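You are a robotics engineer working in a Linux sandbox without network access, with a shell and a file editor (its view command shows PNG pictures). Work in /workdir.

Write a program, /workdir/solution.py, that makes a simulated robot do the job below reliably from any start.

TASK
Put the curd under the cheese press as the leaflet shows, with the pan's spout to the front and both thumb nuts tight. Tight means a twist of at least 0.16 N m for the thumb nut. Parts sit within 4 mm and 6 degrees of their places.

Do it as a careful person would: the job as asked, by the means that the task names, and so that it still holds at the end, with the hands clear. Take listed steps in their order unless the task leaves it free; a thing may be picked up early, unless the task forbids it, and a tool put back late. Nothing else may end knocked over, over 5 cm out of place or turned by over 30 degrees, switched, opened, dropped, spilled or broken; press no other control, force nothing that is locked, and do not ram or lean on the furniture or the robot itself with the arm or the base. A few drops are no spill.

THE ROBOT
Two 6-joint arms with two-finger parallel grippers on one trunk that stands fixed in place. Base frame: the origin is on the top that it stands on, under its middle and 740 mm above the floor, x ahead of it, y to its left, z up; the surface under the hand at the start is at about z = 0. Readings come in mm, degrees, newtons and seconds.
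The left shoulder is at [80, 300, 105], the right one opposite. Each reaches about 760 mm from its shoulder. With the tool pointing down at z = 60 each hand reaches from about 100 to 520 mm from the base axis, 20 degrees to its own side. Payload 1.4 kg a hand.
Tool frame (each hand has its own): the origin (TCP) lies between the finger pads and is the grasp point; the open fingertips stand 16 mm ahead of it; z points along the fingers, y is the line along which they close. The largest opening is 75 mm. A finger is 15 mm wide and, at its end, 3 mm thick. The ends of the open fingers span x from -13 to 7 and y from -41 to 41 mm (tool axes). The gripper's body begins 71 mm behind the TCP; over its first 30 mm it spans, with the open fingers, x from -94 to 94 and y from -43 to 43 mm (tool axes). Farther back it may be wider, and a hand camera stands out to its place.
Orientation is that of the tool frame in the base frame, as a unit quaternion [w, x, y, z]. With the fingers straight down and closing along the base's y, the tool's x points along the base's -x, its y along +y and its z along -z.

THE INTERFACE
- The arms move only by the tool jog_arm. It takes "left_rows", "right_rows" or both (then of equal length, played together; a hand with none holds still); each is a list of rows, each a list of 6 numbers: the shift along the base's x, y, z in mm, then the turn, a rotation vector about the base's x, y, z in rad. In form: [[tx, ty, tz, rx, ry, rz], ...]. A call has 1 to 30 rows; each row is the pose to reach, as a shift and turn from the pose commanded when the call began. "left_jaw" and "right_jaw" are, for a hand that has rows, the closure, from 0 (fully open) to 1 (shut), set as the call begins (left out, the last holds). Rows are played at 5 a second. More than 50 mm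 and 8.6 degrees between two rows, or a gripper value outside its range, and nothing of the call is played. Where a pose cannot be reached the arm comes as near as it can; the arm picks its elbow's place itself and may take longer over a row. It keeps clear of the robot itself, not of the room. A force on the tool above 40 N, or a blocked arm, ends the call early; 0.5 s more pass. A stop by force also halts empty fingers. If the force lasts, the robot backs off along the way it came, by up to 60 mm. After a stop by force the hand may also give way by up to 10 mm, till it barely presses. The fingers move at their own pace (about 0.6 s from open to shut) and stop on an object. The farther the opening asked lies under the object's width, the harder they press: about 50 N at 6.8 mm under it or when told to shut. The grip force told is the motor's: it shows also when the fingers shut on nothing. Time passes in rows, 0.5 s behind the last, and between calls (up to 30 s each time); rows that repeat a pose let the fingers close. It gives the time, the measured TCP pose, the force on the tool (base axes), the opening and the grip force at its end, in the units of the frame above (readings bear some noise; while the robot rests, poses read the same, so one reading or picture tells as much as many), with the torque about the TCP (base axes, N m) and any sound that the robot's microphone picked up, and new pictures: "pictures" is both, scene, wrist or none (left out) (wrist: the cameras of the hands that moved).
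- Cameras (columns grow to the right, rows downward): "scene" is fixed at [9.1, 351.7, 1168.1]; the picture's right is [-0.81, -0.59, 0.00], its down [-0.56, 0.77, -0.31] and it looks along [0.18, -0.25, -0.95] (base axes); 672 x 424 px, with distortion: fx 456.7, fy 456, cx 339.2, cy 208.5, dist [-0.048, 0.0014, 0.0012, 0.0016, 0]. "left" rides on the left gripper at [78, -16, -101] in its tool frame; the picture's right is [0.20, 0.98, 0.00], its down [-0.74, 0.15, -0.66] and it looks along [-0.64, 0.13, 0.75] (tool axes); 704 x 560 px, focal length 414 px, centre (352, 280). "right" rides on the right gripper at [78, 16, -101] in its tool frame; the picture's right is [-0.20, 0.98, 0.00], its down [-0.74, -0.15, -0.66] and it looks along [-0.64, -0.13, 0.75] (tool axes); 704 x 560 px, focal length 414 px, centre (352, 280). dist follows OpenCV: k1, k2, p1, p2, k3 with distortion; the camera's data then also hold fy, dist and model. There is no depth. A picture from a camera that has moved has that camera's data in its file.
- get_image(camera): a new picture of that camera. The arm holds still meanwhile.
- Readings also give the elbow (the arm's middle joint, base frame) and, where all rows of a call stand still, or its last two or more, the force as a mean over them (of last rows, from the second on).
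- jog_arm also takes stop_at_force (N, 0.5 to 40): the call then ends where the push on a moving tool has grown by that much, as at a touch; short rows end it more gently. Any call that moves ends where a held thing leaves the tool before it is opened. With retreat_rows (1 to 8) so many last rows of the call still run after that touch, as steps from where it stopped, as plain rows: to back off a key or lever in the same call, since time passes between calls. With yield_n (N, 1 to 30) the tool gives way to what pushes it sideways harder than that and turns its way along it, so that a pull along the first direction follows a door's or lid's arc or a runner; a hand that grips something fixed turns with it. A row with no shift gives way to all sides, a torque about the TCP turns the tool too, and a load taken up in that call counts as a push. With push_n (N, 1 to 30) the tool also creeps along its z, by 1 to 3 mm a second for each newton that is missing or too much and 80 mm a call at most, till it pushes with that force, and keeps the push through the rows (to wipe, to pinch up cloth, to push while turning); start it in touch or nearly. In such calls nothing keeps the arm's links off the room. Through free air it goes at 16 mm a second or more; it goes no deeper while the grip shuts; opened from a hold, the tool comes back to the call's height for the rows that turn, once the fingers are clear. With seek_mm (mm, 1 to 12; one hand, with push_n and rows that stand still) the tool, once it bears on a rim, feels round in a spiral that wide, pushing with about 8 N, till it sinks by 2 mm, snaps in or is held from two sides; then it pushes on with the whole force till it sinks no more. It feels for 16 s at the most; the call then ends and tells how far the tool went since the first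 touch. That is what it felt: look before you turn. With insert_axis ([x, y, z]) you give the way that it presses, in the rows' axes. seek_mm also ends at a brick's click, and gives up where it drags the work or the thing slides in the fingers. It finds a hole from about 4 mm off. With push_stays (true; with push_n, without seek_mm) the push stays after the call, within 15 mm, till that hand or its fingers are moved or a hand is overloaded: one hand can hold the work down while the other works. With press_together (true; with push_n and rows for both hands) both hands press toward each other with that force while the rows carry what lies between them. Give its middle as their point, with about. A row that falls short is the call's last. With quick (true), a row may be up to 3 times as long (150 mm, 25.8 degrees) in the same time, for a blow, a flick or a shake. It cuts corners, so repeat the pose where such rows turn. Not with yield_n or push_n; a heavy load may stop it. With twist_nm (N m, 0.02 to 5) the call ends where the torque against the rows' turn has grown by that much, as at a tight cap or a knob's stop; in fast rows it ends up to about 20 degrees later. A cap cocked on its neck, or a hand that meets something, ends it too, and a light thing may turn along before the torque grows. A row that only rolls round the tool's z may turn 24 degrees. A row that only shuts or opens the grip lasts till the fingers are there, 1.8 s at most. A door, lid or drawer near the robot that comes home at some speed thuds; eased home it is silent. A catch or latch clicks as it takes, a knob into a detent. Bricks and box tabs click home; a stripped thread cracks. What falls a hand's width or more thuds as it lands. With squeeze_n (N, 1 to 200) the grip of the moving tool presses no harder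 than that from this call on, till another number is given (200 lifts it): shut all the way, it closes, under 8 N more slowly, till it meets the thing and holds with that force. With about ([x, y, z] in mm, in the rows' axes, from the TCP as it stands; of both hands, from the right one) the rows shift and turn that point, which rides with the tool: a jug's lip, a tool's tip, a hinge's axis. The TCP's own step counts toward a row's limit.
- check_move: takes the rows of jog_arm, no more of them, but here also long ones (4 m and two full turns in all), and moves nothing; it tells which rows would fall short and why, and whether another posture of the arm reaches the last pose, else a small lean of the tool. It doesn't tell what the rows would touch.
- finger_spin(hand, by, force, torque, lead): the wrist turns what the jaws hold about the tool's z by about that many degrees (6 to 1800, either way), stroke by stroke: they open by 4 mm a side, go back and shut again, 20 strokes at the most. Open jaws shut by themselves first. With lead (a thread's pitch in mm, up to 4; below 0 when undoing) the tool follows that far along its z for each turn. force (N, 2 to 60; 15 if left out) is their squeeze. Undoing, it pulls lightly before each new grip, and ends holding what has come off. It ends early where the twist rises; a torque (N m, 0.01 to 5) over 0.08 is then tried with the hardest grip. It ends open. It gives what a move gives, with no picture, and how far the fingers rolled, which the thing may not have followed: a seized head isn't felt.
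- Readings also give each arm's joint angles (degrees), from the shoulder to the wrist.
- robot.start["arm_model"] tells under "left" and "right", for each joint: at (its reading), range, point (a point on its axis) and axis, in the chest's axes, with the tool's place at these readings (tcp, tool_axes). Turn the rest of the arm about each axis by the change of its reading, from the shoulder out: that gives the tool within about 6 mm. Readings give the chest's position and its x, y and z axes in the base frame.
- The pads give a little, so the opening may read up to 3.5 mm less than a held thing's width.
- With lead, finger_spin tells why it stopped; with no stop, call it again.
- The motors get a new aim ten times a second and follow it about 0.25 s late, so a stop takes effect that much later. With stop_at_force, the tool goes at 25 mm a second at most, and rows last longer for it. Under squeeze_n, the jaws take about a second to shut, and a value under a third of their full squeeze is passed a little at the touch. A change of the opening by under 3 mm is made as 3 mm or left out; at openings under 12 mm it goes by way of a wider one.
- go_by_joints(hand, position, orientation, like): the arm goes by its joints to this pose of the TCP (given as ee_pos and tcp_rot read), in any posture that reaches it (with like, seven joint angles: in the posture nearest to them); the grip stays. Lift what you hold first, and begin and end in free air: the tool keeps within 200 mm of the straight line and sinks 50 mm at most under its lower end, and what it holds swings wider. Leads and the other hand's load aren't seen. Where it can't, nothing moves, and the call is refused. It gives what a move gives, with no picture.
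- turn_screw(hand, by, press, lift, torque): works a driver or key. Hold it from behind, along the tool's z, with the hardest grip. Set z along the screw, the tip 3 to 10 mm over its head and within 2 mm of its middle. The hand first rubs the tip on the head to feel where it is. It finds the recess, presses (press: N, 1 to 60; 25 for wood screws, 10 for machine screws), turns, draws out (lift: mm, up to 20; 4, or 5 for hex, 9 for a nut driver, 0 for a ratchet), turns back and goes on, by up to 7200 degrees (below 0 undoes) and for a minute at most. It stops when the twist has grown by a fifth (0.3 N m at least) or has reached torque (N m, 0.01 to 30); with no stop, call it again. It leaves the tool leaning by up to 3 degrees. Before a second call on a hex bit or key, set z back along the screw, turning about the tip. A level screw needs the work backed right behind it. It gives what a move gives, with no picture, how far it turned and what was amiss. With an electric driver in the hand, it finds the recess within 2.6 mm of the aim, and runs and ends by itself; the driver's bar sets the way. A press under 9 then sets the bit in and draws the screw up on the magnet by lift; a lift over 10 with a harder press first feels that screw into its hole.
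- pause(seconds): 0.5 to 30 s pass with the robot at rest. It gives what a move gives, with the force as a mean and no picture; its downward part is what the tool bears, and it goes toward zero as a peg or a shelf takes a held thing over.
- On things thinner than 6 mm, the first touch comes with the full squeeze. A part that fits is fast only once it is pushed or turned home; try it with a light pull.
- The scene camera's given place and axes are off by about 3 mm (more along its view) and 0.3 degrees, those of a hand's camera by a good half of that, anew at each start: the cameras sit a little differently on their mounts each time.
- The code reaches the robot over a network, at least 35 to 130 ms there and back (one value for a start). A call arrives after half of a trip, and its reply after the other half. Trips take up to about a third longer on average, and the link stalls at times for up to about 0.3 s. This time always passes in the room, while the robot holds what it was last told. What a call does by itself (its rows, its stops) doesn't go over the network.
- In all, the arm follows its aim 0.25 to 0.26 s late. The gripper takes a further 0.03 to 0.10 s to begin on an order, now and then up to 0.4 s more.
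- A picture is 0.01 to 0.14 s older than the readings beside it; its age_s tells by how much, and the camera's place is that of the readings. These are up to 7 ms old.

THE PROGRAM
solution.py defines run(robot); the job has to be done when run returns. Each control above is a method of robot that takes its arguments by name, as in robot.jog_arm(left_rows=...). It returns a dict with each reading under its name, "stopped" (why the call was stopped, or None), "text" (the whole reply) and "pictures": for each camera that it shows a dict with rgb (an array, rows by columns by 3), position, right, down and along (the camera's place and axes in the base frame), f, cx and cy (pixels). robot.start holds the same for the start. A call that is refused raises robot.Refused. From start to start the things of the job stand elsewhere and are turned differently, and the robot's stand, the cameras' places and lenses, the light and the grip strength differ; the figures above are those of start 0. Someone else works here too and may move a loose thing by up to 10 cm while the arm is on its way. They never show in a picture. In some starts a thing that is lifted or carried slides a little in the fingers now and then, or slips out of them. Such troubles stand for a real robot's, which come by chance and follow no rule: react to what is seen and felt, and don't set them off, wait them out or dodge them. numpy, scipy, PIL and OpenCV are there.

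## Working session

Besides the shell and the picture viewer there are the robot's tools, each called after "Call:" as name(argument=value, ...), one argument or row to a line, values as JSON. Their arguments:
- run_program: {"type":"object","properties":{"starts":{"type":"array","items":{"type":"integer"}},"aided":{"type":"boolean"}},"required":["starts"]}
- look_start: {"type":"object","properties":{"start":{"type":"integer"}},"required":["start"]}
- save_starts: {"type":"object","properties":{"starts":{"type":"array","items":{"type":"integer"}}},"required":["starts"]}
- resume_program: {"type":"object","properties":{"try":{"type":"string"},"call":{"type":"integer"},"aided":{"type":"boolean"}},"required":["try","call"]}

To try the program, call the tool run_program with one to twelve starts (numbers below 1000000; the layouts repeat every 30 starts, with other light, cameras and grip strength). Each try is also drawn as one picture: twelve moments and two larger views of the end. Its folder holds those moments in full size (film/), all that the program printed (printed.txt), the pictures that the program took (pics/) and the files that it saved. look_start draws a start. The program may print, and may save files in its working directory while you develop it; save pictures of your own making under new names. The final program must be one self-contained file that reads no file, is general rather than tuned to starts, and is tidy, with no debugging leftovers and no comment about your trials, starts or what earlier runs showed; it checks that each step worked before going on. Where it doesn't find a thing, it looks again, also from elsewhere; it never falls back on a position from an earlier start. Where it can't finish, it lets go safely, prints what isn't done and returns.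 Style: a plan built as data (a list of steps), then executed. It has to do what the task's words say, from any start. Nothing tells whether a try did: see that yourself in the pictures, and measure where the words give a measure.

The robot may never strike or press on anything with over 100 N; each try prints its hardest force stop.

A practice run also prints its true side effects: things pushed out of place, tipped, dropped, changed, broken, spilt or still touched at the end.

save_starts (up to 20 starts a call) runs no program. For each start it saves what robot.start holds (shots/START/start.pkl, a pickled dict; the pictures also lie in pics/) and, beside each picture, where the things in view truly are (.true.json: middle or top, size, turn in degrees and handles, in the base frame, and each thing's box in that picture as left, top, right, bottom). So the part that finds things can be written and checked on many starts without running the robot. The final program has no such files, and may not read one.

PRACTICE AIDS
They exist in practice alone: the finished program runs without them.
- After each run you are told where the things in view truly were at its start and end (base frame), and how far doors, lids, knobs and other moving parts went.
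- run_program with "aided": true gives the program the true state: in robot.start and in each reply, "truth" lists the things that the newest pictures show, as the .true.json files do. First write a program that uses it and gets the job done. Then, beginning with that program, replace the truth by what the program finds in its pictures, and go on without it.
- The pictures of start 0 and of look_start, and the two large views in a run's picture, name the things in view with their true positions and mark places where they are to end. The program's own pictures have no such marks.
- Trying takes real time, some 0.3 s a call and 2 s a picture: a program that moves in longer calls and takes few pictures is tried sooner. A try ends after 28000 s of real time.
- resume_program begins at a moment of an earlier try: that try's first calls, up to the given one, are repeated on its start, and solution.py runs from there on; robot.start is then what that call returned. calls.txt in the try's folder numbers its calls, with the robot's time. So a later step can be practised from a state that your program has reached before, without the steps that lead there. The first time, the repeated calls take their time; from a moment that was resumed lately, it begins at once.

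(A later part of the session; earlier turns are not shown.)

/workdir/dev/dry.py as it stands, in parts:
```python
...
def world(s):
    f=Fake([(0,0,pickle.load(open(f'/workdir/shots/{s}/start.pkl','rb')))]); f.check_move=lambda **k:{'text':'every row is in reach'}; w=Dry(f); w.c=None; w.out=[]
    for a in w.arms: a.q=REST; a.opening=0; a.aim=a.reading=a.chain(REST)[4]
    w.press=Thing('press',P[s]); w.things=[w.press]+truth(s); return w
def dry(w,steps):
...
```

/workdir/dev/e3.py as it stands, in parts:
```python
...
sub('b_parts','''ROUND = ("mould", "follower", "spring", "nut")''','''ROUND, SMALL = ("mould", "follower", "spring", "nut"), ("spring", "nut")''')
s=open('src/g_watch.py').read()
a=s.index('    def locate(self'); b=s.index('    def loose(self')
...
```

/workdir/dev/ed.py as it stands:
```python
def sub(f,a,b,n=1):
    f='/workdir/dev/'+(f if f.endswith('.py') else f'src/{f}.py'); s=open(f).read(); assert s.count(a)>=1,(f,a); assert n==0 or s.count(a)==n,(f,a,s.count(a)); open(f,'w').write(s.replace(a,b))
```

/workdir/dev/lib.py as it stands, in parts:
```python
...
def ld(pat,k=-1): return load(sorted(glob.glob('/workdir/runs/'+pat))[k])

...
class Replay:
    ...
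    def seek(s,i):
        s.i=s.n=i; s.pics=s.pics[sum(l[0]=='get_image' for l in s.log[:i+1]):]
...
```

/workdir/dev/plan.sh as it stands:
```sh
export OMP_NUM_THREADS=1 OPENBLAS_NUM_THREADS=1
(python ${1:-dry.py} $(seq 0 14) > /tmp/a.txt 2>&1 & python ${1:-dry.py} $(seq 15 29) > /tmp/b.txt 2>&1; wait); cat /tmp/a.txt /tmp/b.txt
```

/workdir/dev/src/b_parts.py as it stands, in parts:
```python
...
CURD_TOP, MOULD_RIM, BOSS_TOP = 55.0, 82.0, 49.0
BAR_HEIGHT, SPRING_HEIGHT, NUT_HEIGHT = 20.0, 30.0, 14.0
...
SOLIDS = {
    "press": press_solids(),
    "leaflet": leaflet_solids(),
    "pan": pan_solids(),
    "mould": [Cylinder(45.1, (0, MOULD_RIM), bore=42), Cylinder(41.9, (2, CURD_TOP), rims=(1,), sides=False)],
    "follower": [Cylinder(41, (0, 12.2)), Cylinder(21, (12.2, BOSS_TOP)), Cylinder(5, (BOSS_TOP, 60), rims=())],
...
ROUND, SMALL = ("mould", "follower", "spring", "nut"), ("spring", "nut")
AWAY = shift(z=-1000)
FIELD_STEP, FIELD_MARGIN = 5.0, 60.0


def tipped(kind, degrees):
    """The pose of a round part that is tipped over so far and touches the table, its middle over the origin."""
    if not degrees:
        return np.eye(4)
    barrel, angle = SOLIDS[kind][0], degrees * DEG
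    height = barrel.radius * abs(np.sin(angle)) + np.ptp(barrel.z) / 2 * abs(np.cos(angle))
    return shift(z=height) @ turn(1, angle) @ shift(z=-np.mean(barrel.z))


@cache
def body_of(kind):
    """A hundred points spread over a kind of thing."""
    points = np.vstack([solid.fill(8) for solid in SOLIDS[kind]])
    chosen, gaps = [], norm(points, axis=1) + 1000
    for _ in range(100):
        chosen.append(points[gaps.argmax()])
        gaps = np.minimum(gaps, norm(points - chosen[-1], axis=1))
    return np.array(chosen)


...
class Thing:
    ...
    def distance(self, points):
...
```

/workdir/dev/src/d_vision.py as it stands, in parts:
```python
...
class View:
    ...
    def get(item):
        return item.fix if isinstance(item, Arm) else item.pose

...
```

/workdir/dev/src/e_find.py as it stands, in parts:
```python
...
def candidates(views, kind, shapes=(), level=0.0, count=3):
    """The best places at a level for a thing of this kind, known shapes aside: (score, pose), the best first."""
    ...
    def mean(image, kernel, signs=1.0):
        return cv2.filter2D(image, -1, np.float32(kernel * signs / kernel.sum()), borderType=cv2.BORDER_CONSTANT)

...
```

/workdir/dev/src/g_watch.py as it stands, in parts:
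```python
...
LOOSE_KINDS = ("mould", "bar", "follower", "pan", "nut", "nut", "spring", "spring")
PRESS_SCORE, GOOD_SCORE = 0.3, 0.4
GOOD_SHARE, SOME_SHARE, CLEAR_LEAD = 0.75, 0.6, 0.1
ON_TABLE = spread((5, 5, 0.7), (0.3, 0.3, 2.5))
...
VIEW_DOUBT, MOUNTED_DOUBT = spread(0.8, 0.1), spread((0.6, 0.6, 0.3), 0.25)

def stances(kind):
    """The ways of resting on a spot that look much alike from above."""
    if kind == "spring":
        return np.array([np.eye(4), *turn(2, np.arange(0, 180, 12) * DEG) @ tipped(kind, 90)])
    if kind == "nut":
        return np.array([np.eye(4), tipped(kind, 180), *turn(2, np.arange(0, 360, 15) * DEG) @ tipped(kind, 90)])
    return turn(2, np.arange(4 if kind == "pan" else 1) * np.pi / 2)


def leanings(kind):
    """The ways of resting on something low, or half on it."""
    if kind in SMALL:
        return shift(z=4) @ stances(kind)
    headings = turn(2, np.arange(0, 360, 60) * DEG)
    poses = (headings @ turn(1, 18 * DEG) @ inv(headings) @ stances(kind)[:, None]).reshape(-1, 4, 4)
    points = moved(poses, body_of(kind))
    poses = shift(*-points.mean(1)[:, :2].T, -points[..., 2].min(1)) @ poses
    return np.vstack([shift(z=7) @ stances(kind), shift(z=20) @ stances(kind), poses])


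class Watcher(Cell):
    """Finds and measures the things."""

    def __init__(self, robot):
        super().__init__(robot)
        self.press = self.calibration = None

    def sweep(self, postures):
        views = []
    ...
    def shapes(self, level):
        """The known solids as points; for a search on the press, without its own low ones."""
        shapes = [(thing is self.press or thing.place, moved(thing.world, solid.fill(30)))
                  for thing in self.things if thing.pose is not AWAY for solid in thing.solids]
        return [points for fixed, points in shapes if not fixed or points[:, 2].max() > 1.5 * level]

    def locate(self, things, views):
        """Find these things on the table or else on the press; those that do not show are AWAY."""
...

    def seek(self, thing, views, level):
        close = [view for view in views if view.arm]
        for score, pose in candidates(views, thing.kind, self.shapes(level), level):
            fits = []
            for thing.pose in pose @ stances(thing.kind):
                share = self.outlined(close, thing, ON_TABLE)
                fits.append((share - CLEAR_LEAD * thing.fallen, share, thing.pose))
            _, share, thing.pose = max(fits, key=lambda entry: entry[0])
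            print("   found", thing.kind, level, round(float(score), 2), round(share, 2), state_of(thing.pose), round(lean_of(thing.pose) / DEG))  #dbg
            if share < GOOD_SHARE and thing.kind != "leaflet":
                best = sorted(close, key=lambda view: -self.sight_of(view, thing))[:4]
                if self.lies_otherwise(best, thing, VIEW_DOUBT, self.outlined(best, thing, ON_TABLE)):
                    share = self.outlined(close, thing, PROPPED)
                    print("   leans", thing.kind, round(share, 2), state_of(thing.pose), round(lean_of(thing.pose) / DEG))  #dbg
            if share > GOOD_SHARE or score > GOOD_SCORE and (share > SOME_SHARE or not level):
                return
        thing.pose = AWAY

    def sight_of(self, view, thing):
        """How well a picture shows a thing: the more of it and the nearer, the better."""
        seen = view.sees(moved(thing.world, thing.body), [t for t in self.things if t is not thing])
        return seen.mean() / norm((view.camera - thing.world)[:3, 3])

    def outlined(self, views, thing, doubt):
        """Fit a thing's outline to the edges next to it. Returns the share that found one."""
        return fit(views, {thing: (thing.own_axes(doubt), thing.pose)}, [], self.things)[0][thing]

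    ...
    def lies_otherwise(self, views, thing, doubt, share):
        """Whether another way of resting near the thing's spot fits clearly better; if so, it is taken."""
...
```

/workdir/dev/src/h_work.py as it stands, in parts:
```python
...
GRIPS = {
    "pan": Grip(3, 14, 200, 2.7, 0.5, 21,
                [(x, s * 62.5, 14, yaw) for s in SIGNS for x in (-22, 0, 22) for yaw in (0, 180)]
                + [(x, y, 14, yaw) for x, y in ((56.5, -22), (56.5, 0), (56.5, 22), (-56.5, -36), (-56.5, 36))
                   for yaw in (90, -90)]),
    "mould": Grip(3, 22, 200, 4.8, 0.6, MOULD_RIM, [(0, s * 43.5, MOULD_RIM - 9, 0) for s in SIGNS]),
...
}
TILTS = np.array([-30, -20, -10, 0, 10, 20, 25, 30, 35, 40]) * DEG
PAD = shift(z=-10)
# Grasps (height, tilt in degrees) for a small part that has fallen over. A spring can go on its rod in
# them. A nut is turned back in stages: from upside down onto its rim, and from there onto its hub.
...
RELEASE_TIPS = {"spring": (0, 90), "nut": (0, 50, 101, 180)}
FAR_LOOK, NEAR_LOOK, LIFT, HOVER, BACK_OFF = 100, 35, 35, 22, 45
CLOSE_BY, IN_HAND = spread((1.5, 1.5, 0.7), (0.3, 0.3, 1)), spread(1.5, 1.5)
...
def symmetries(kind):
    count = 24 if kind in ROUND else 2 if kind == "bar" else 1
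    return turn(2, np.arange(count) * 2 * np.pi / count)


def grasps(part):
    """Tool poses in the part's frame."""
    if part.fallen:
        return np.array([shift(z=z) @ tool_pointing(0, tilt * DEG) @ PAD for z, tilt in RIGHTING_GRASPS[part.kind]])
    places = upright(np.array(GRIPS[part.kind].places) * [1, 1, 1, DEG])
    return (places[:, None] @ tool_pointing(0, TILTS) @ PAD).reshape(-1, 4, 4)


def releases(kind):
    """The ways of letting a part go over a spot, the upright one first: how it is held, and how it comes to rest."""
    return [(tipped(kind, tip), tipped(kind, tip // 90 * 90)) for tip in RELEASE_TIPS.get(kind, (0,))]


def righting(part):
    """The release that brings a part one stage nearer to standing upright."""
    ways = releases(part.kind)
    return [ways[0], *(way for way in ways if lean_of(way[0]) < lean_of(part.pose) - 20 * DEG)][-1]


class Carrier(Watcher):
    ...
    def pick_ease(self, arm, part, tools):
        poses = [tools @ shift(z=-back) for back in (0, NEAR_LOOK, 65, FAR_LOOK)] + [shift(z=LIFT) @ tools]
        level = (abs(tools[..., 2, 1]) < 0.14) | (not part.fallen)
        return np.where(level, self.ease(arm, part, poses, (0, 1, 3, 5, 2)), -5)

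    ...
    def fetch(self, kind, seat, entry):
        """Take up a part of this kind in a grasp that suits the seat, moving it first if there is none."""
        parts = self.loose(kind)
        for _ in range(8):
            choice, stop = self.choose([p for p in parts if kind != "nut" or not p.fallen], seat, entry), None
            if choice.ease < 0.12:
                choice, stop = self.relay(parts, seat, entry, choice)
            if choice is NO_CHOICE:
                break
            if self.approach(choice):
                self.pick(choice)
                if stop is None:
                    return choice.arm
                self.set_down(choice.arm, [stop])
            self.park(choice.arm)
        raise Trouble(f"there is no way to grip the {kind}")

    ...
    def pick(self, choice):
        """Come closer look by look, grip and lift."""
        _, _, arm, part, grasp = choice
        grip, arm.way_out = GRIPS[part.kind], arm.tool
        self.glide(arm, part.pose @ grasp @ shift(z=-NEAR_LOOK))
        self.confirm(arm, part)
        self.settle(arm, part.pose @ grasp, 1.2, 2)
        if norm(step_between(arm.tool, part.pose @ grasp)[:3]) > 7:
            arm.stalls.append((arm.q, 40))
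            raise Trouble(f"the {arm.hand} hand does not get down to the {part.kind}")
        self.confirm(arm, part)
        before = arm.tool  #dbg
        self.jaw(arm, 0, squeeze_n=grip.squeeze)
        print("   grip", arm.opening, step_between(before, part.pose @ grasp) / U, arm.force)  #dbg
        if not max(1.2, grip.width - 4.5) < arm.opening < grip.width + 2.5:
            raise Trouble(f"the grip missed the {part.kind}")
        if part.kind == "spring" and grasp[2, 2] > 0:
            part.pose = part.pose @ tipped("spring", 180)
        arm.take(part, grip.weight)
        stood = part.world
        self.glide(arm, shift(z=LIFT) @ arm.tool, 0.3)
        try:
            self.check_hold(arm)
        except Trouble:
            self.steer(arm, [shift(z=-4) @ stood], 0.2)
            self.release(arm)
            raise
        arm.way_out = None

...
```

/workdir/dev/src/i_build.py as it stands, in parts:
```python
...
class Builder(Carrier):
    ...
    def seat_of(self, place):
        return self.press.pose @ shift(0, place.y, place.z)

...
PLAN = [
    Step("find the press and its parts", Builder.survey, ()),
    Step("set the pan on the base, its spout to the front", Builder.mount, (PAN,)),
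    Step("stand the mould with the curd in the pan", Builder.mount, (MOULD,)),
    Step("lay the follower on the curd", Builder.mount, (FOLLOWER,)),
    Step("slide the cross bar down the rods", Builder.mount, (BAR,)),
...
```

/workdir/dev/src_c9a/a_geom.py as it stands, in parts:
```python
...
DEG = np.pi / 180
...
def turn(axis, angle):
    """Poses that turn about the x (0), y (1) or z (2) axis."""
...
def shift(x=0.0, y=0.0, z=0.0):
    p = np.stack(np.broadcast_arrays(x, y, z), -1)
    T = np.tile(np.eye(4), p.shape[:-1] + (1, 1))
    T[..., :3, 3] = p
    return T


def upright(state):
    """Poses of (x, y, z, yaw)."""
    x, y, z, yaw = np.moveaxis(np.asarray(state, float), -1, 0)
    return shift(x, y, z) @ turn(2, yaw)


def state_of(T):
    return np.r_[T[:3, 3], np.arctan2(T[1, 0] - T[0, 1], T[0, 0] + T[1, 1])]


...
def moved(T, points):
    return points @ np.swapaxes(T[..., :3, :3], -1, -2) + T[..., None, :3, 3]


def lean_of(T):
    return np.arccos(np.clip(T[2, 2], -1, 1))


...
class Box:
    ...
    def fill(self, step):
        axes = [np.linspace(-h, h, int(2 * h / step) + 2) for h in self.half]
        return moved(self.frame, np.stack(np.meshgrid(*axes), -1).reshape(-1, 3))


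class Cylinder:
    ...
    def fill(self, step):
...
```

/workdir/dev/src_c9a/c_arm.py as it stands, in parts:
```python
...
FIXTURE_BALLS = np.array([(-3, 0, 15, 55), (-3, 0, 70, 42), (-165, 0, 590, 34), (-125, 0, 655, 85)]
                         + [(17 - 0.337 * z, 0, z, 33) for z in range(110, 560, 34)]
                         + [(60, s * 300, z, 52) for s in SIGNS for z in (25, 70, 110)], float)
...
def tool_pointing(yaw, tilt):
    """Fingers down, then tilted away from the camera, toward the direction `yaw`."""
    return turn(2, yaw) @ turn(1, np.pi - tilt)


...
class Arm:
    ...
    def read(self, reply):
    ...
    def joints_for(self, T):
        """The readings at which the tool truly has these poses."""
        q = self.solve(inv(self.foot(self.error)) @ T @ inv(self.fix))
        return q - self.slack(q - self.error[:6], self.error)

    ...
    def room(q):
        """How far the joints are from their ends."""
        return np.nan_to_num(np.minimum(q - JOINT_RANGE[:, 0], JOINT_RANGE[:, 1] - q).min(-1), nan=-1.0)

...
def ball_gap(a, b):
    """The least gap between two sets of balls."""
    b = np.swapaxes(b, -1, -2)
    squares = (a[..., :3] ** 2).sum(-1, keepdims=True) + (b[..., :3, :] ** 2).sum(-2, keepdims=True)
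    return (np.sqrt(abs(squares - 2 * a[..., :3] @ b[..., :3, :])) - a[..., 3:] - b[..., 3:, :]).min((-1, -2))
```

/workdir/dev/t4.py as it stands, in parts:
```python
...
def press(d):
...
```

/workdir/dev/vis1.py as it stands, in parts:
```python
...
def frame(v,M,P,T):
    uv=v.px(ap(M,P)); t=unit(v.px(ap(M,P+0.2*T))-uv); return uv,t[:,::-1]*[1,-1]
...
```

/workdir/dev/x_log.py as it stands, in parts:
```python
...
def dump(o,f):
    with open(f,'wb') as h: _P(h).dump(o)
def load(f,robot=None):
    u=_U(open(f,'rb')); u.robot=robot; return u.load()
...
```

View /workdir/dev/v.png

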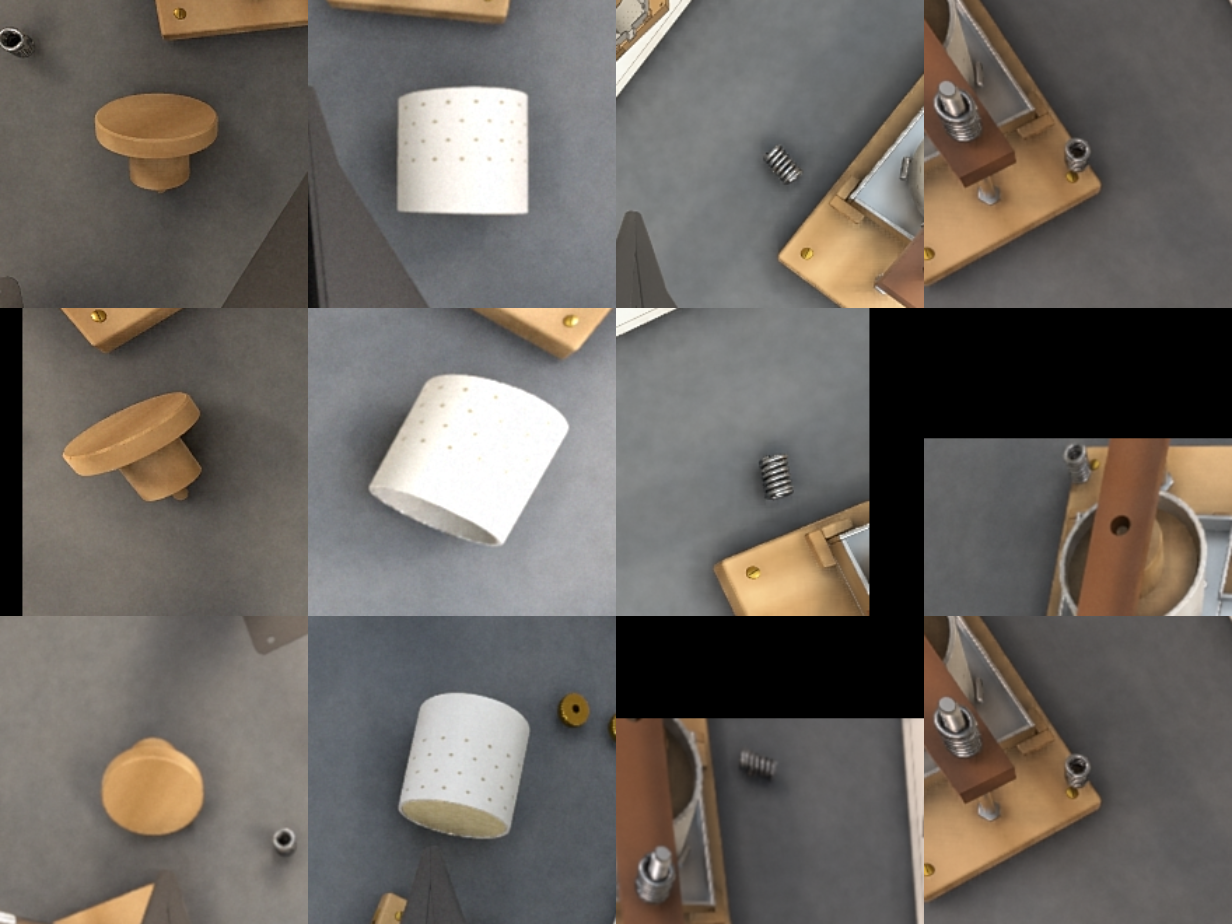

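```bash
cd /workdir/dev; cat > e5.py <<'EOF'
from ed import sub
s=open('src/b_parts.py').read()
a=s.index('def tipped(kind'); b=s.index('@cache\ndef body_of')
s=s[:a]+'''# The ways of resting on a spot, upright first: how far tipped over, and heading which ways, in degrees.
STANCES = {
    "leaflet": {0: [0]},
    "pan": {0: range(0, 360, 90)},
    "mould": {0: [0], 90: range(0, 360, 12)},
    "follower": {0: [0], 119: range(0, 360, 12)},
    "bar": {0: [0], 90: [0]},
    "spring": {0: [0], 90: range(0, 180, 12)},
    "nut": {0: [0], 90: range(0, 360, 15), 180: [0]},
}


@cache
def tipped(kind, degrees):
    """The pose of a part that is tipped over so far and touches the table, its middle over the origin."""
    if not degrees:
        return np.eye(4)
    tip = turn(1, degrees * DEG)
    x, _, z = moved(tip, np.vstack([solid.fill(2) for solid in SOLIDS[kind]])).T
    return shift(-(x.min() + x.max()) / 2, 0, -z.min()) @ tip


def stances(kind, tips=None):
    """A part's poses of rest over the origin, at these tips or else at all."""
    return np.vstack([turn(2, np.array(STANCES[kind][tip]) * DEG) @ tipped(kind, tip) for tip in tips or STANCES[kind]])


'''+s[b:]
s=s.replace('FIELD_STEP, FIELD_MARGIN = 5.0, 60.0\n\n\n# The ways','FIELD_STEP, FIELD_MARGIN = 5.0, 60.0\n# The ways')
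open('src/b_parts.py','w').write(s)
s=open('src/g_watch.py').read()
a=s.index('def stances(kind)'); b=s.index('class Watcher')
s=s[:a]+'''def leanings(kind):
    """The ways of resting on something low, or half on it."""
    if kind in SMALL:
        return shift(z=4) @ stances(kind)
    headings, level = turn(2, np.arange(0, 360, 60) * DEG), stances(kind, [0])
    poses = (headings @ turn(1, 18 * DEG) @ inv(headings) @ level[:, None]).reshape(-1, 4, 4)
    points = moved(poses, body_of(kind))
    poses = shift(*-points.mean(1)[:, :2].T, -points[..., 2].min(1)) @ poses
    return np.vstack([shift(z=7) @ level, shift(z=20) @ level, poses])


'''+s[b:]
a=s.index('    def seek(self'); b=s.index('    def sight_of(self')
s=s[:a]+'''    def seek(self, thing, views, level):
        """Try the likeliest places at a level: the thing standing there, then fallen over or propped up."""
        close = [view for view in views if view.arm]
        for score, pose in candidates(views, thing.kind, self.shapes(level), level):
            fits = []
            for thing.pose in pose @ stances(thing.kind, [0]):
                fits.append((self.outlined(close, thing, ON_TABLE), thing.pose))
            share, thing.pose = max(fits, key=lambda pair: pair[0])
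            print("   found", thing.kind, level, round(float(score), 2), round(share, 2), state_of(thing.pose))  #dbg
            if score > LEAST_SCORE and share + CLEAR_LEAD < 1 and thing.kind in LOOSE_KINDS:
                best = sorted(close, key=lambda view: -self.sight_of(view, thing))[:4]
                if self.lies_otherwise(best, thing, VIEW_DOUBT, self.outlined(best, thing, ON_TABLE)):
                    share = self.outlined(close, thing, ON_TABLE)
                    print("   leans", thing.kind, round(share, 2), state_of(thing.pose), round(lean_of(thing.pose) / DEG))  #dbg
            if share > GOOD_SHARE or score > GOOD_SCORE and not level or score > LEAST_SCORE and share > SOME_SHARE:
                return
        thing.pose = AWAY

'''+s[b:]
open('src/g_watch.py','w').write(s)
sub('g_watch','PRESS_SCORE, GOOD_SCORE = 0.3, 0.4','GOOD_SCORE, PRESS_SCORE, LEAST_SCORE = 0.4, 0.3, 0.1')
s=open('src/h_work.py').read()
a=s.index('# Grasps (height, tilt'); b=s.index('FAR_LOOK, NEAR_LOOK')
s=s[:a]+'''# Where a part that has fallen over is gripped, and at which tilts in degrees. A spring can go on its rod
# in these grasps; the others are turned back and set down first, a nut that is upside down in two stages.
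RIGHTING_GRASPS = {
    "mould": [(shift(0, s * 43.5, MOULD_RIM - 10), (-55, -45, 45, 55)) for s in SIGNS],
    "follower": [(shift(z=35), (-88, -75, 75, 88))],
    "bar": [(shift(5 * s, y, BAR_HEIGHT / 2) @ turn(1, s * np.pi / 2) @ turn(2, t * np.pi / 2), (0, 15, 30))
            for s in SIGNS for t in SIGNS for y in (-18, 0, 18)],
    "spring": [(shift(z=20), (-70, -60, 78, 88))],
    "nut": [(shift(z=4), (-135, 146, 150)), (shift(z=9.5), (-88, -75, -60, 60, 75, 88))],
}
# How far tipped, in degrees, parts may be let go; they then drop into the next lower stance.
RELEASE_TIPS = {"pan": (0,), "mould": (0, 20, 90), "follower": (0, 45, 119), "bar": (0, 42, 90),
                "spring": (0, 90), "nut": (0, 50, 101, 180)}
'''+s[b:]
a=s.index('def grasps(part)'); b=s.index('def righting(part)')
s=s[:a]+'''def grasps(part):
    """Tool poses in the part's frame."""
    if part.fallen and part.kind in RIGHTING_GRASPS:
        places = RIGHTING_GRASPS[part.kind]
    else:
        places = [(upright(np.array(place) * [1, 1, 1, DEG]), TILTS) for place in GRIPS[part.kind].places]
    return np.vstack([place @ tool_pointing(0, np.array(tilts) * DEG) @ PAD for place, tilts in places])


def releases(kind):
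    """The ways of letting a part go over a spot, the upright one first: how it is held, and how it comes to rest."""
    return [(tipped(kind, tip), tipped(kind, max(rest for rest in STANCES[kind] if rest <= tip)))
            for tip in RELEASE_TIPS[kind]]


'''+s[b:]
open('src/h_work.py','w').write(s)
sub('h_work','TILTS = np.array([-30, -20, -10, 0, 10, 20, 25, 30, 35, 40]) * DEG','TILTS = (-30, -20, -10, 0, 10, 20, 25, 30, 35, 40)')
sub('h_work','''[p for p in parts if kind != "nut" or not p.fallen]''','''[p for p in parts if kind == "spring" or not p.fallen]''')
sub('h_work','''        if not max(1.2, grip.width - 4.5) < arm.opening < grip.width + 2.5:''','''        width = BAR_HEIGHT if part.kind == "bar" and part.fallen else grip.width
        if not max(1.2, width - 4.5) < arm.opening < width + 2.5:''')
EOF
PYTHONPATH=. python e5.py; cat > t81.py <<'EOF'
from lib import *
for s,kind in ((63,'follower'),(65,'mould'),(64,'spring')):
    w,V=ld(f'042_start{s}/sweep*',-1); w.robot=None
    t0=time.time(); w.locate([t for t in w.things[2:] if t.pose is AWAY and not t.place],V); print('time',round(time.time()-t0))
    dump(w,f'/tmp/w{s}.pkl')
EOF
python t81.py 2>&1 | cut -c1-130 | grep -v "found nut\|found bar"; cat t72.py | head -40
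```

```text
      stances 0.93 [0.93 0.48] [442.79 176.17  -0.14   0.37] 0
      stances 0.93 [0.93 0.93 0.93 0.93 0.93 0.93] [442.93 176.25  -0.     0.37] 1
   found follower 0 0.62 0.14 [ 214.39 -119.77    0.12    0.  ]
      stances 0.16 [0.87 0.87 0.86 0.85 0.29 0.22] [ 214.1  -104.07   41.36   -1.76] 119
      stances 0.87 [0.31 0.3  0.3  0.3  0.29 0.28] [ 213.3  -115.23   25.9    -0.  ] 6
   leans follower 0.87 [ 213.76 -104.15   41.43   -1.74] 119
      stances 0.65 [0.64 0.5  0.48 0.43 0.42 0.41] [301.54 443.66  -0.16   0.  ] 0
   found spring 0 0.67 0.92 [127.82 -36.25  -0.05  -0.  ]
   found spring 0 0.54 0.97 [403.53  -4.57  -0.02   0.  ]
time 20
   found mould 0 0.42 0.17 [239.75 115.27   0.26  -0.  ]
      stances 0.16 [0.9  0.9  0.9  0.89 0.88 0.88] [244.99  74.56  44.99   1.73] 90
      stances 0.9 [0.23 0.22 0.22 0.21 0.21 0.21] [247.29 115.25   9.61  -0.  ] 14
   leans mould 0.89 [245.18  74.64  44.91   1.73] 90
      stances 0.76 [0.76 0.31] [293.41 375.56   0.45  -1.29] 0
      stances 0.76 [0.77 0.77 0.77 0.77 0.77 0.77] [293.36 375.43   0.56  -1.29] 1
   found follower 0 0.9 0.81 [ 457.78 -354.23    0.43    0.  ]
      stances 0.82 [0.82 0.31 0.3  0.3  0.29 0.28] [ 457.71 -354.23    0.62   -0.  ] 0
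      stances 0.82 [0.82 0.82 0.82 0.82 0.82 0.82] [ 457.91 -354.34    0.98    0.  ] 1
      stances 0.86 [0.85 0.53 0.5  0.49 0.46 0.45] [326.69 236.4   -0.39   0.  ] 0
      stances 0.86 [0.86 0.5  0.49 0.48 0.46 0.45] [382.61 250.48  -0.52   0.  ] 0
   found spring 0 0.72 1.0 [ 202.55 -371.96   -0.03   -0.  ]
   found spring 0 0.5 0.88 [ 258.41 -269.27    0.02   -0.  ]
      stances 0.89 [0.88 0.54 0.54 0.53 0.51 0.51] [ 258.5  -269.04    0.03   -0.  ] 0
time 34
      stances 0.83 [0.85 0.64 0.53 0.52 0.52 0.45] [257.46 503.36  -0.34   0.  ] 0
   found spring 0 0.41 0.32 [363.9  142.96  -0.02  -0.  ]
      stances 0.33 [0.7  0.64 0.6  0.5  0.49 0.46] [374.62 138.82   7.99   2.93] 90
   leans spring 0.72 [373.65 138.81   8.01   2.93] 90
time 7
from dry import *
rng=np.random.default_rng(int(sys.argv[1]))
for s in map(int,sys.argv[1:]):
    w=world(s); t0=time.time()
    for st in PLAN[1:5]:
        p=st.arguments[0]; t=[t for t in w.things if t.kind==p.kind][0]; t.pose=w.seat_of(p); t.place=p
    for t in w.things:
        if t.kind=='spring': t.pose=t.pose@turn(2,rng.uniform(0,np.pi))@tipped("spring",90)
    dry(w,PLAN[5:7])
    print(s,w.out,round(time.time()-t0),flush=True)
```

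```bash
cd /workdir/dev; cat dry.py; cat > t82.py <<'EOF'
from dry import *
w=load('/tmp/w64.pkl'); w.permitted=lambda arm,tool:True
part=[t for t in w.things if t.kind=='spring' and not t.place][0]
print(state_of(w.press.pose),state_of(w.things[1].pose))
for arm in w.arms:
    for tilt in (-110,-100,-88,-78,-70,-60,-50,50,60,70,78,88,100,110):
        held=(shift(z=20)@tool_pointing(0,tilt*DEG)@PAD)[None]; turned=symmetries('spring')@held[:,None]
        options=np.concatenate([turned,tipped('spring',180)@turned],1); T=(part.pose@options)[0]
        e=w.pick_ease(arm,part,T); ok=(abs(T[:,2,1])<.14)&(T[:,2,2]<0)
        print(arm.hand,tilt,[(round(e[k],2),round(arm.room(arm.joints_for(T[k]))/DEG)) for k in np.flatnonzero(ok)])
EOF
python t82.py | sed 's/np.float64//g'
```

```text
import lib; from lib import *
from t37 import P
lib.debug=lambda *a:None; lib.checkpoint=lambda *a:None; lib.tell=lambda *a:None; lib.print=lambda *a,**k:None
class Dry(Builder):
    def play(s,arm,poses,jaw=None,**o):
        arm.aim=arm.reading=poses[-1]; q=arm.solve(poses[-1])
        if arm.load:
            q=q-(arm.solve(arm.command(q))-q)
        arm.q=q
        if jaw is not None: arm.opening=jaw or (GRIPS[s.c.part.kind].width if s.c and norm((arm.tool-s.c.part.world)[:3,3])<110 else 0); arm.spread_to=jaw or arm.spread_to
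    def confirm(s,*a): pass
    def look(s,*a): pass
    def measure(s,*a): return 1.0
    def hand_doubt(s,*a): return 0
    def measure_hold(s,arm): return True
    def approach(s,c):
        s.c=c; s.out.append('%s %s %5.2f %2d'%(c.part.kind[:3],c.arm.hand[0],c.ease,round(np.arccos(-c.grasp[2,2])/DEG*np.sign(-c.grasp[2,0])))); return Builder.approach(s,c)
    def set_down(s,*a): s.out[-1]+=' RELAY'; Builder.set_down(s,*a)
    def watch(s,*a):
        e=Builder.watch(s,*a)
        if len(e)<2: s.out[-1]+=' ALONE'
        return e
    def enter(s,eyes,mouth): s.glide(eyes[0],mouth@inv(eyes[0].load.pose))
    def sink(s,arm,seat): s.glide(arm,seat@inv(arm.load.pose))
    def start_thread(s,eyes,mouth): s.enter(eyes,mouth)
    def sits(s,eyes,part,place,expected,doubt=None): part.pose=s.seat_of(place); part.place=place; return True
    def inspect(s,*a): return False
    def rescan(s,*a): pass
def world(s):
    f=Fake([(0,0,pickle.load(open(f'/workdir/shots/{s}/start.pkl','rb')))]); f.check_move=lambda **k:{'text':'every row is in reach'}; w=Dry(f); w.c=None; w.out=[]
    for a in w.arms: a.q=REST; a.opening=0; a.aim=a.reading=a.chain(REST)[4]
    w.press=Thing('press',P[s]); w.things=[w.press]+truth(s); return w
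def dry(w,steps):
    for step in steps:
        p=step.arguments[0]
        if not [t for t in w.things if t.kind==p.kind and not t.place]: continue
        try: w.mount(p)
        except Trouble as t:
            w.out.append('!! '+str(t))
            for a in w.arms:
                if a.load: a.drop()
                a.q=REST; a.way_out=None; a.aim=a.reading=a.chain(REST)[4]
            t=[t for t in w.things if t.kind==p.kind and not t.place]
            if t and not any(x.place==p for x in w.things): t[0].pose=w.seat_of(p); t[0].place=p
if __name__=='__main__':
    for s in map(int,sys.argv[1:]):
        w=world(s); t0=time.time(); dry(w,PLAN[1:9])
        keep=[x for x in w.out if 'RELAY' in x or 'ALONE' in x or '!!' in x or float(x.split()[2])<0.25]
        print(s,keep,round(time.time()-t0),flush=True)
[244.93  75.61   0.22   0.  ] [597.75  18.42   1.39  -0.03]
left -110 [((-1.51), 9), ((-3.56), -41)]
left -100 [((-0.18), 22), ((-3.69), -42)]
left -88 [((-1.6), 36), ((-3.89), -45)]
left -78 [((-2.72), 48), ((-4.07), -47)]
left -70 [((-1.57), 54), ((-4.22), -49)]
left -60 [((-1.05), 43), ((-4.41), -51)]
left -50 [((-2.42), 33), ((-4.6), -53)]
left 50 [((-3.37), -38), ((-4.86), -22)]
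left 60 [((-3.38), -39), ((-4.69), -6)]
left 70 [((-3.48), -40), ((-4.52), 8)]
left 78 [((-3.59), -41), ((-0.35), 18)]
left 88 [((-3.76), -43), ((-0.7), 30)]
left 100 [((-3.99), -46), ((-2.61), 45)]
left 110 [((-4.19), -48), ((-1.57), 56)]
right -110 [((-4.94), -57), ((-4.69), 11)]
right -100 [((-4.94), -57), ((-4.94), -57)]
right -88 [((-4.94), -57), ((-4.94), -57)]
right -78 [((-4.94), -57), ((-4.94), -57)]
right -70 [((-4.94), -57), ((-4.94), -57)]
right -60 [((-4.86), 5), ((-4.94), -57)]
right -50 [((-4.52), 18), ((-4.94), -57)]
right 50 [((-2.74), 24), ((-4.94), -57)]
right 60 [((-0.34), 19), ((-4.94), -57)]
right 70 [((-4.69), 11), ((-4.94), -57)]
right 78 [((-4.86), 3), ((-4.94), -57)]
right 88 [((-4.94), -57), ((-4.94), -57)]
right 100 [((-4.94), -57), ((-4.94), -57)]
right 110 [((-4.94), -57), ((-4.94), -57)]
```

```bash
cd /workdir/dev; cat > t83.py <<'EOF'
"""parts put at random places near their own or on the way to the press, in every stance: can they be fetched?"""
from dry import *
CASES=[(1,0),(2,0),(2,90),(3,0),(3,119),(4,0),(4,90),(5,0),(5,90),(7,0),(7,90),(7,180)]
only=os.environ.get('ONLY')
for s in map(int,sys.argv[1:]):
    rng=np.random.default_rng(s); row=[]
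    for k,tip in CASES:
        w=world(s); place=PLAN[k].arguments[0]
        for st in PLAN[1:k]:
            p=st.arguments[0]; t=[t for t in w.things if t.kind==p.kind and not t.place]
            if t: t[0].pose=w.seat_of(p); t[0].place=p
        parts=[t for t in w.things if t.kind==place.kind and not t.place]
        if not parts: continue
        part=parts[0]; w.things=[t for t in w.things if t not in parts[1:]]; home=part.pose[:2,3].copy()
        for _ in range(500):
            a=rng.uniform(0,2*np.pi); xy=home+(w.seat_of(place)[:2,3]-home)*rng.uniform(0,.9)*(rng.random()<.7 or tip>0)+rng.uniform(20,90)*np.array([np.cos(a),np.sin(a)])
            part.pose=upright([*xy,0,rng.uniform(-np.pi,np.pi)])@tipped(part.kind,tip); B=moved(part.pose,part.body)
            if min(t.distance(B).min() for t in w.things if t is not part)>2 and ball_gap(np.c_[B,0*B[:,0]],FIXTURE_BALLS)>0 and B[:,0].min()>60: break
        if only and f'{part.kind}{tip}' not in only.split(','): continue
        gap=w.press.distance(B).min(); t0=time.time(); dry(w,[PLAN[k]])
        bad=[x for x in w.out if '!!' in x]
        print(s,f'{part.kind}{tip}','BAD' if bad else 'ok',xy.round(),round(gap),len(w.out),bad[0][3:40] if bad else '',round(time.time()-t0),flush=True)
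EOF
cat > tally.sh <<'EOF'
cat /tmp/a.txt /tmp/b.txt | awk '$3=="ok"||$3=="BAD"{n[$2]++; if($3=="BAD")b[$2]++} END{for(k in n)printf "%s %d/%d; ", k, b[k], n[k]; print ""}'; grep -h "BAD\|Error" /tmp/a.txt /tmp/b.txt | sort -k2,2 -k1,1n | head -${1:-50}
EOF
timeout 570 bash plan.sh t83.py >/dev/null; bash tally.sh; pgrep -f t83.py
```

```text
bar0 1/26; follower0 0/26; bar90 26/26; spring0 0/25; nut180 0/25; nut0 1/25; mould90 11/26; nut90 3/25; spring90 9/25; follower119 13/26; mould0 0/26; pan0 0/27; 
11 bar0 BAD [536. 236.] 91 1 there is no way to grip the bar 2
0 bar90 BAD [335. 301.] 72 2 the grip missed the bar 3
1 bar90 BAD [481. 129.] 5 2 the grip missed the bar 3
2 bar90 BAD [426. 340.] 169 2 the grip missed the bar 3
3 bar90 BAD [457. 206.] 55 2 the grip missed the bar 3
4 bar90 BAD [382. 333.] 85 2 the grip missed the bar 2
5 bar90 BAD [213. 133.] 84 2 the grip missed the bar 3
6 bar90 BAD [459.  74.] 39 2 the grip missed the bar 2
7 bar90 BAD [399. 101.] 9 2 the grip missed the bar 5
8 bar90 BAD [432. 386.] 91 2 the grip missed the bar 3
9 bar90 BAD [421. 130.] 30 2 the grip missed the bar 4
10 bar90 BAD [379.  10.] 4 2 the grip missed the bar 4
11 bar90 BAD [466. 226.] 86 2 the grip missed the bar 4
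15 bar90 BAD [ 434. -264.] 26 2 the grip missed the bar 2
16 bar90 BAD [374. 203.] 37 2 the grip missed the bar 3
17 bar90 BAD [392. 226.] 20 2 the grip missed the bar 3
18 bar90 BAD [471. 252.] 86 2 the grip missed the bar 2
19 bar90 BAD [384. -60.] 6 2 the grip missed the bar 2
20 bar90 BAD [401. 256.] 42 2 the grip missed the bar 3
21 bar90 BAD [296. 471.] 116 2 the grip missed the bar 3
22 bar90 BAD [457. -50.] 34 2 the grip missed the bar 3
23 bar90 BAD [401. 144.] 25 2 the grip missed the bar 4
24 bar90 BAD [386. 269.] 47 2 the grip missed the bar 4
25 bar90 BAD [388. 203.] 30 2 the grip missed the bar 3
26 bar90 BAD [359. 253.] 35 2 the grip missed the bar 4
27 bar90 BAD [423. 126.] 47 2 the grip missed the bar 4
28 bar90 BAD [480.  21.] 19 2 the grip missed the bar 3
0 follower119 BAD [ 380. -260.] 63 1 there is no way to grip the follower 7
1 follower119 BAD [403. -93.] 3 1 there is no way to grip the follower 8
6 follower119 BAD [ 154. -250.] 72 1 there is no way to grip the follower 8
7 follower119 BAD [ 357. -283.] 6 1 there is no way to grip the follower 10
8 follower119 BAD [ 337. -125.] 3 1 there is no way to grip the follower 9
10 follower119 BAD [ 207. -359.] 64 1 there is no way to grip the follower 11
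11 follower119 BAD [ 340. -292.] 76 1 there is no way to grip the follower 11
15 follower119 BAD [ 388. -512.] 174 1 there is no way to grip the follower 7
16 follower119 BAD [ 489. -207.] 78 1 there is no way to grip the follower 7
18 follower119 BAD [ 305. -223.] 68 1 there is no way to grip the follower 7
20 follower119 BAD [ 423. -381.] 150 1 there is no way to grip the follower 7
24 follower119 BAD [496.  17.] 67 1 there is no way to grip the follower 16
28 follower119 BAD [ 241. -198.] 16 1 there is no way to grip the follower 9
0 mould90 BAD [ 498. -107.] 62 1 there is no way to grip the mould 14
2 mould90 BAD [ 241. -223.] 29 1 there is no way to grip the mould 16
5 mould90 BAD [ 301. -426.] 92 1 there is no way to grip the mould 11
6 mould90 BAD [ 485. -319.] 91 1 there is no way to grip the mould 12
8 mould90 BAD [ 227. -182.] 32 1 there is no way to grip the mould 17
17 mould90 BAD [438. -84.] 40 2 no clear way for the left arm 1
21 mould90 BAD [ 330. -273.] 125 1 there is no way to grip the mould 11
24 mould90 BAD [509. 130.] 68 1 there is no way to grip the mould 23
26 mould90 BAD [ 403. -200.] 75 1 there is no way to grip the mould 16
27 mould90 BAD [447. -56.] 28 1 there is no way to grip the mould 11
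```

```bash
cd /workdir/dev; grep -h "BAD" /tmp/a.txt /tmp/b.txt | grep "spring\|nut" | sort -k2,2 -k1,1n | cut -c1-80; python - <<'EOF'
import re
s=open('t83.py').read()
head=s[:s.index('        gap=w.press')]
open('t84.py','w').write(head+'''        best={}
        for z,tilts in {'spring':[(15,(-130,-115,-100,-90,-78,-65,-50))],'follower':[(35,(-100,-88,-75,-60,60,75,88,100))],'mould':[(72,(-70,-55,-45,-30,30,45,55,70))],'nut':[(9.5,(-115,-100,-88,-75,-60,60,75,88,100,115))]}[part.kind]:
            for tilt in tilts:
                held=np.array([shift(0,y,z)@tool_pointing(0,tilt*DEG)@PAD for y in ((43.5,-43.5) if part.kind=='mould' else (0,))]); o=(symmetries(part.kind)@held[:,None]).reshape(-1,4,4)
                if part.kind=='spring': o=np.concatenate([o,tipped('spring',180)@o])
                best[tilt]=max(w.pick_ease(a,part,part.pose@o).max() for a in w.arms)
        print(s,part.kind,xy.round(),round(w.press.distance(B).min()),' '.join('%d:%.1f'%x for x in best.items() if x[1]>-.3))
''')
EOF
ONLY=spring90,follower119,mould90 bash plan.sh t84.py | sort -k2,2 -k1,1n | awk '{print}' | cut -c1-110 | grep -E "^(0|1|6|7|8|10|11|15|16|18|20|24|28) foll|^(0|2|5|6|8|21|24|26|27) mould|spring"
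```

```text
0 nut0 BAD [234. 393.] 222 2 the way is out of the right arm's rea 2
15 nut90 BAD [203. -93.] 5 1 there is no way to grip the nut 10
24 nut90 BAD [229. 252.] 35 1 there is no way to grip the nut 11
27 nut90 BAD [185. 236.] 86 1 there is no way to grip the nut 12
3 spring90 BAD [337. -69.] 7 1 there is no way to grip the spring 9
4 spring90 BAD [301. -67.] 6 1 there is no way to grip the spring 9
5 spring90 BAD [ 300. -290.] 30 1 there is no way to grip the spring 10
6 spring90 BAD [ 205. -153.] 5 1 there is no way to grip the spring 9
7 spring90 BAD [ 390. -196.] 6 1 there is no way to grip the spring 18
9 spring90 BAD [ 266. -217.] 10 1 there is no way to grip the spring 11
10 spring90 BAD [ 306. -266.] 12 1 there is no way to grip the spring 12
18 spring90 BAD [ 199. -170.] 61 1 there is no way to grip the spring 9
19 spring90 BAD [ 386. -123.] 11 1 there is no way to grip the spring 8
0 follower [ 380. -260.] 63 
1 follower [403. -93.] 3 -100:-0.1
6 follower [ 154. -250.] 72 
7 follower [ 357. -283.] 6 100:-0.1
8 follower [ 337. -125.] 3 -100:0.2
10 follower [ 207. -359.] 64 
11 follower [ 340. -292.] 76 100:0.1
15 follower [ 388. -512.] 174 
16 follower [ 489. -207.] 78 
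18 follower [ 305. -223.] 68 
20 follower [ 423. -381.] 150 
24 follower [496.  17.] 67 
28 follower [ 241. -198.] 16 -100:-0.3
0 mould [ 498. -107.] 62 
2 mould [ 241. -223.] 29 -70:0.1
5 mould [ 301. -426.] 92 -70:-0.1 70:0.1
6 mould [ 485. -319.] 91 
8 mould [ 227. -182.] 32 -70:0.2
21 mould [ 330. -273.] 125 
24 mould [509. 130.] 68 
26 mould [ 403. -200.] 75 
27 mould [447. -56.] 28 
0 spring [ 191. -131.] 18 -115:0.3 -100:0.4 -90:0.4 -78:0.4 -65:0.3 -50:0.2
1 spring [ 369. -356.] 147 -115:0.3 -100:0.4 -90:0.4 -78:0.4 -65:0.3 -50:-0.2
2 spring [ 373. -228.] 61 -115:0.3 -100:0.4 -90:0.4 -78:0.4 -65:0.3 -50:0.2
3 spring [337. -69.] 7 
4 spring [301. -67.] 6 -50:-0.3
5 spring [ 300. -290.] 30 -50:-0.1
6 spring [ 205. -153.] 5 
7 spring [ 390. -196.] 6 
8 spring [142. -90.] 14 -100:0.4 -90:0.4 -78:0.4 -65:0.3 -50:-0.1
9 spring [ 266. -217.] 10 
10 spring [ 306. -266.] 12 
11 spring [ 254. -341.] 135 -115:0.3 -100:0.4 -90:0.4 -78:0.4 -65:0.3 -50:0.2
12 spring [ 432. -236.] 85 -90:0.4 -78:0.4 -65:0.3 -50:0.2
13 spring [ 130. -104.] 32 -115:-0.1 -100:-0.1 -90:-0.1 -78:0.1 -65:0.3 -50:0.2
14 spring [ 366. -230.] 61 -115:0.3 -100:0.4 -90:0.4 -78:0.4 -65:0.3 -50:0.2
15 spring [ 424. -347.] 81 -90:0.4 -78:0.4 -65:0.3 -50:0.2
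16 spring [ 159. -116.] 51 -115:0.3 -100:0.4 -90:0.4 -78:0.4 -65:0.3 -50:0.2
17 spring [412. -47.] 28 -78:-0.2 -65:0.3
18 spring [ 199. -170.] 61 -78:-0.2
19 spring [ 386. -123.] 11 
20 spring [ 261. -250.] 66 -115:0.3 -100:0.4 -90:0.4 -78:0.4 -65:0.3 -50:-0.0
21 spring [ 345. -138.] 65 -115:0.3 -100:-0.1 -90:0.4 -78:0.4 -65:0.3 -50:0.2
22 spring [ 383. -330.] 124 -115:0.3 -100:0.4 -90:0.4 -78:0.4 -65:0.3 -50:0.2
23 spring [ 423. -159.] 45 -90:0.4 -78:0.4 -65:0.3 -50:0.2
24 spring [ 331. -182.] 86 -115:-0.1 -100:0.4 -90:0.4 -78:0.4 -65:0.3 -50:0.2
25 spring [128.  92.] 63 -100:0.4 -90:0.4 -78:0.4 -65:0.3
26 spring [440.  38.] 57 -100:0.0 -90:-0.1 -78:0.0 -65:0.3 -50:-0.2
27 spring [ 220. -190.] 34 -65:0.3
28 spring [ 388. -266.] 77 -100:0.1 -90:0.4 -78:0.4 -65:0.3 -50:0.2
29 spring [ 271. -243.] 64 -115:0.3 -100:0.4 -90:0.2 -78:0.4 -65:0.3 -50:0.2
```

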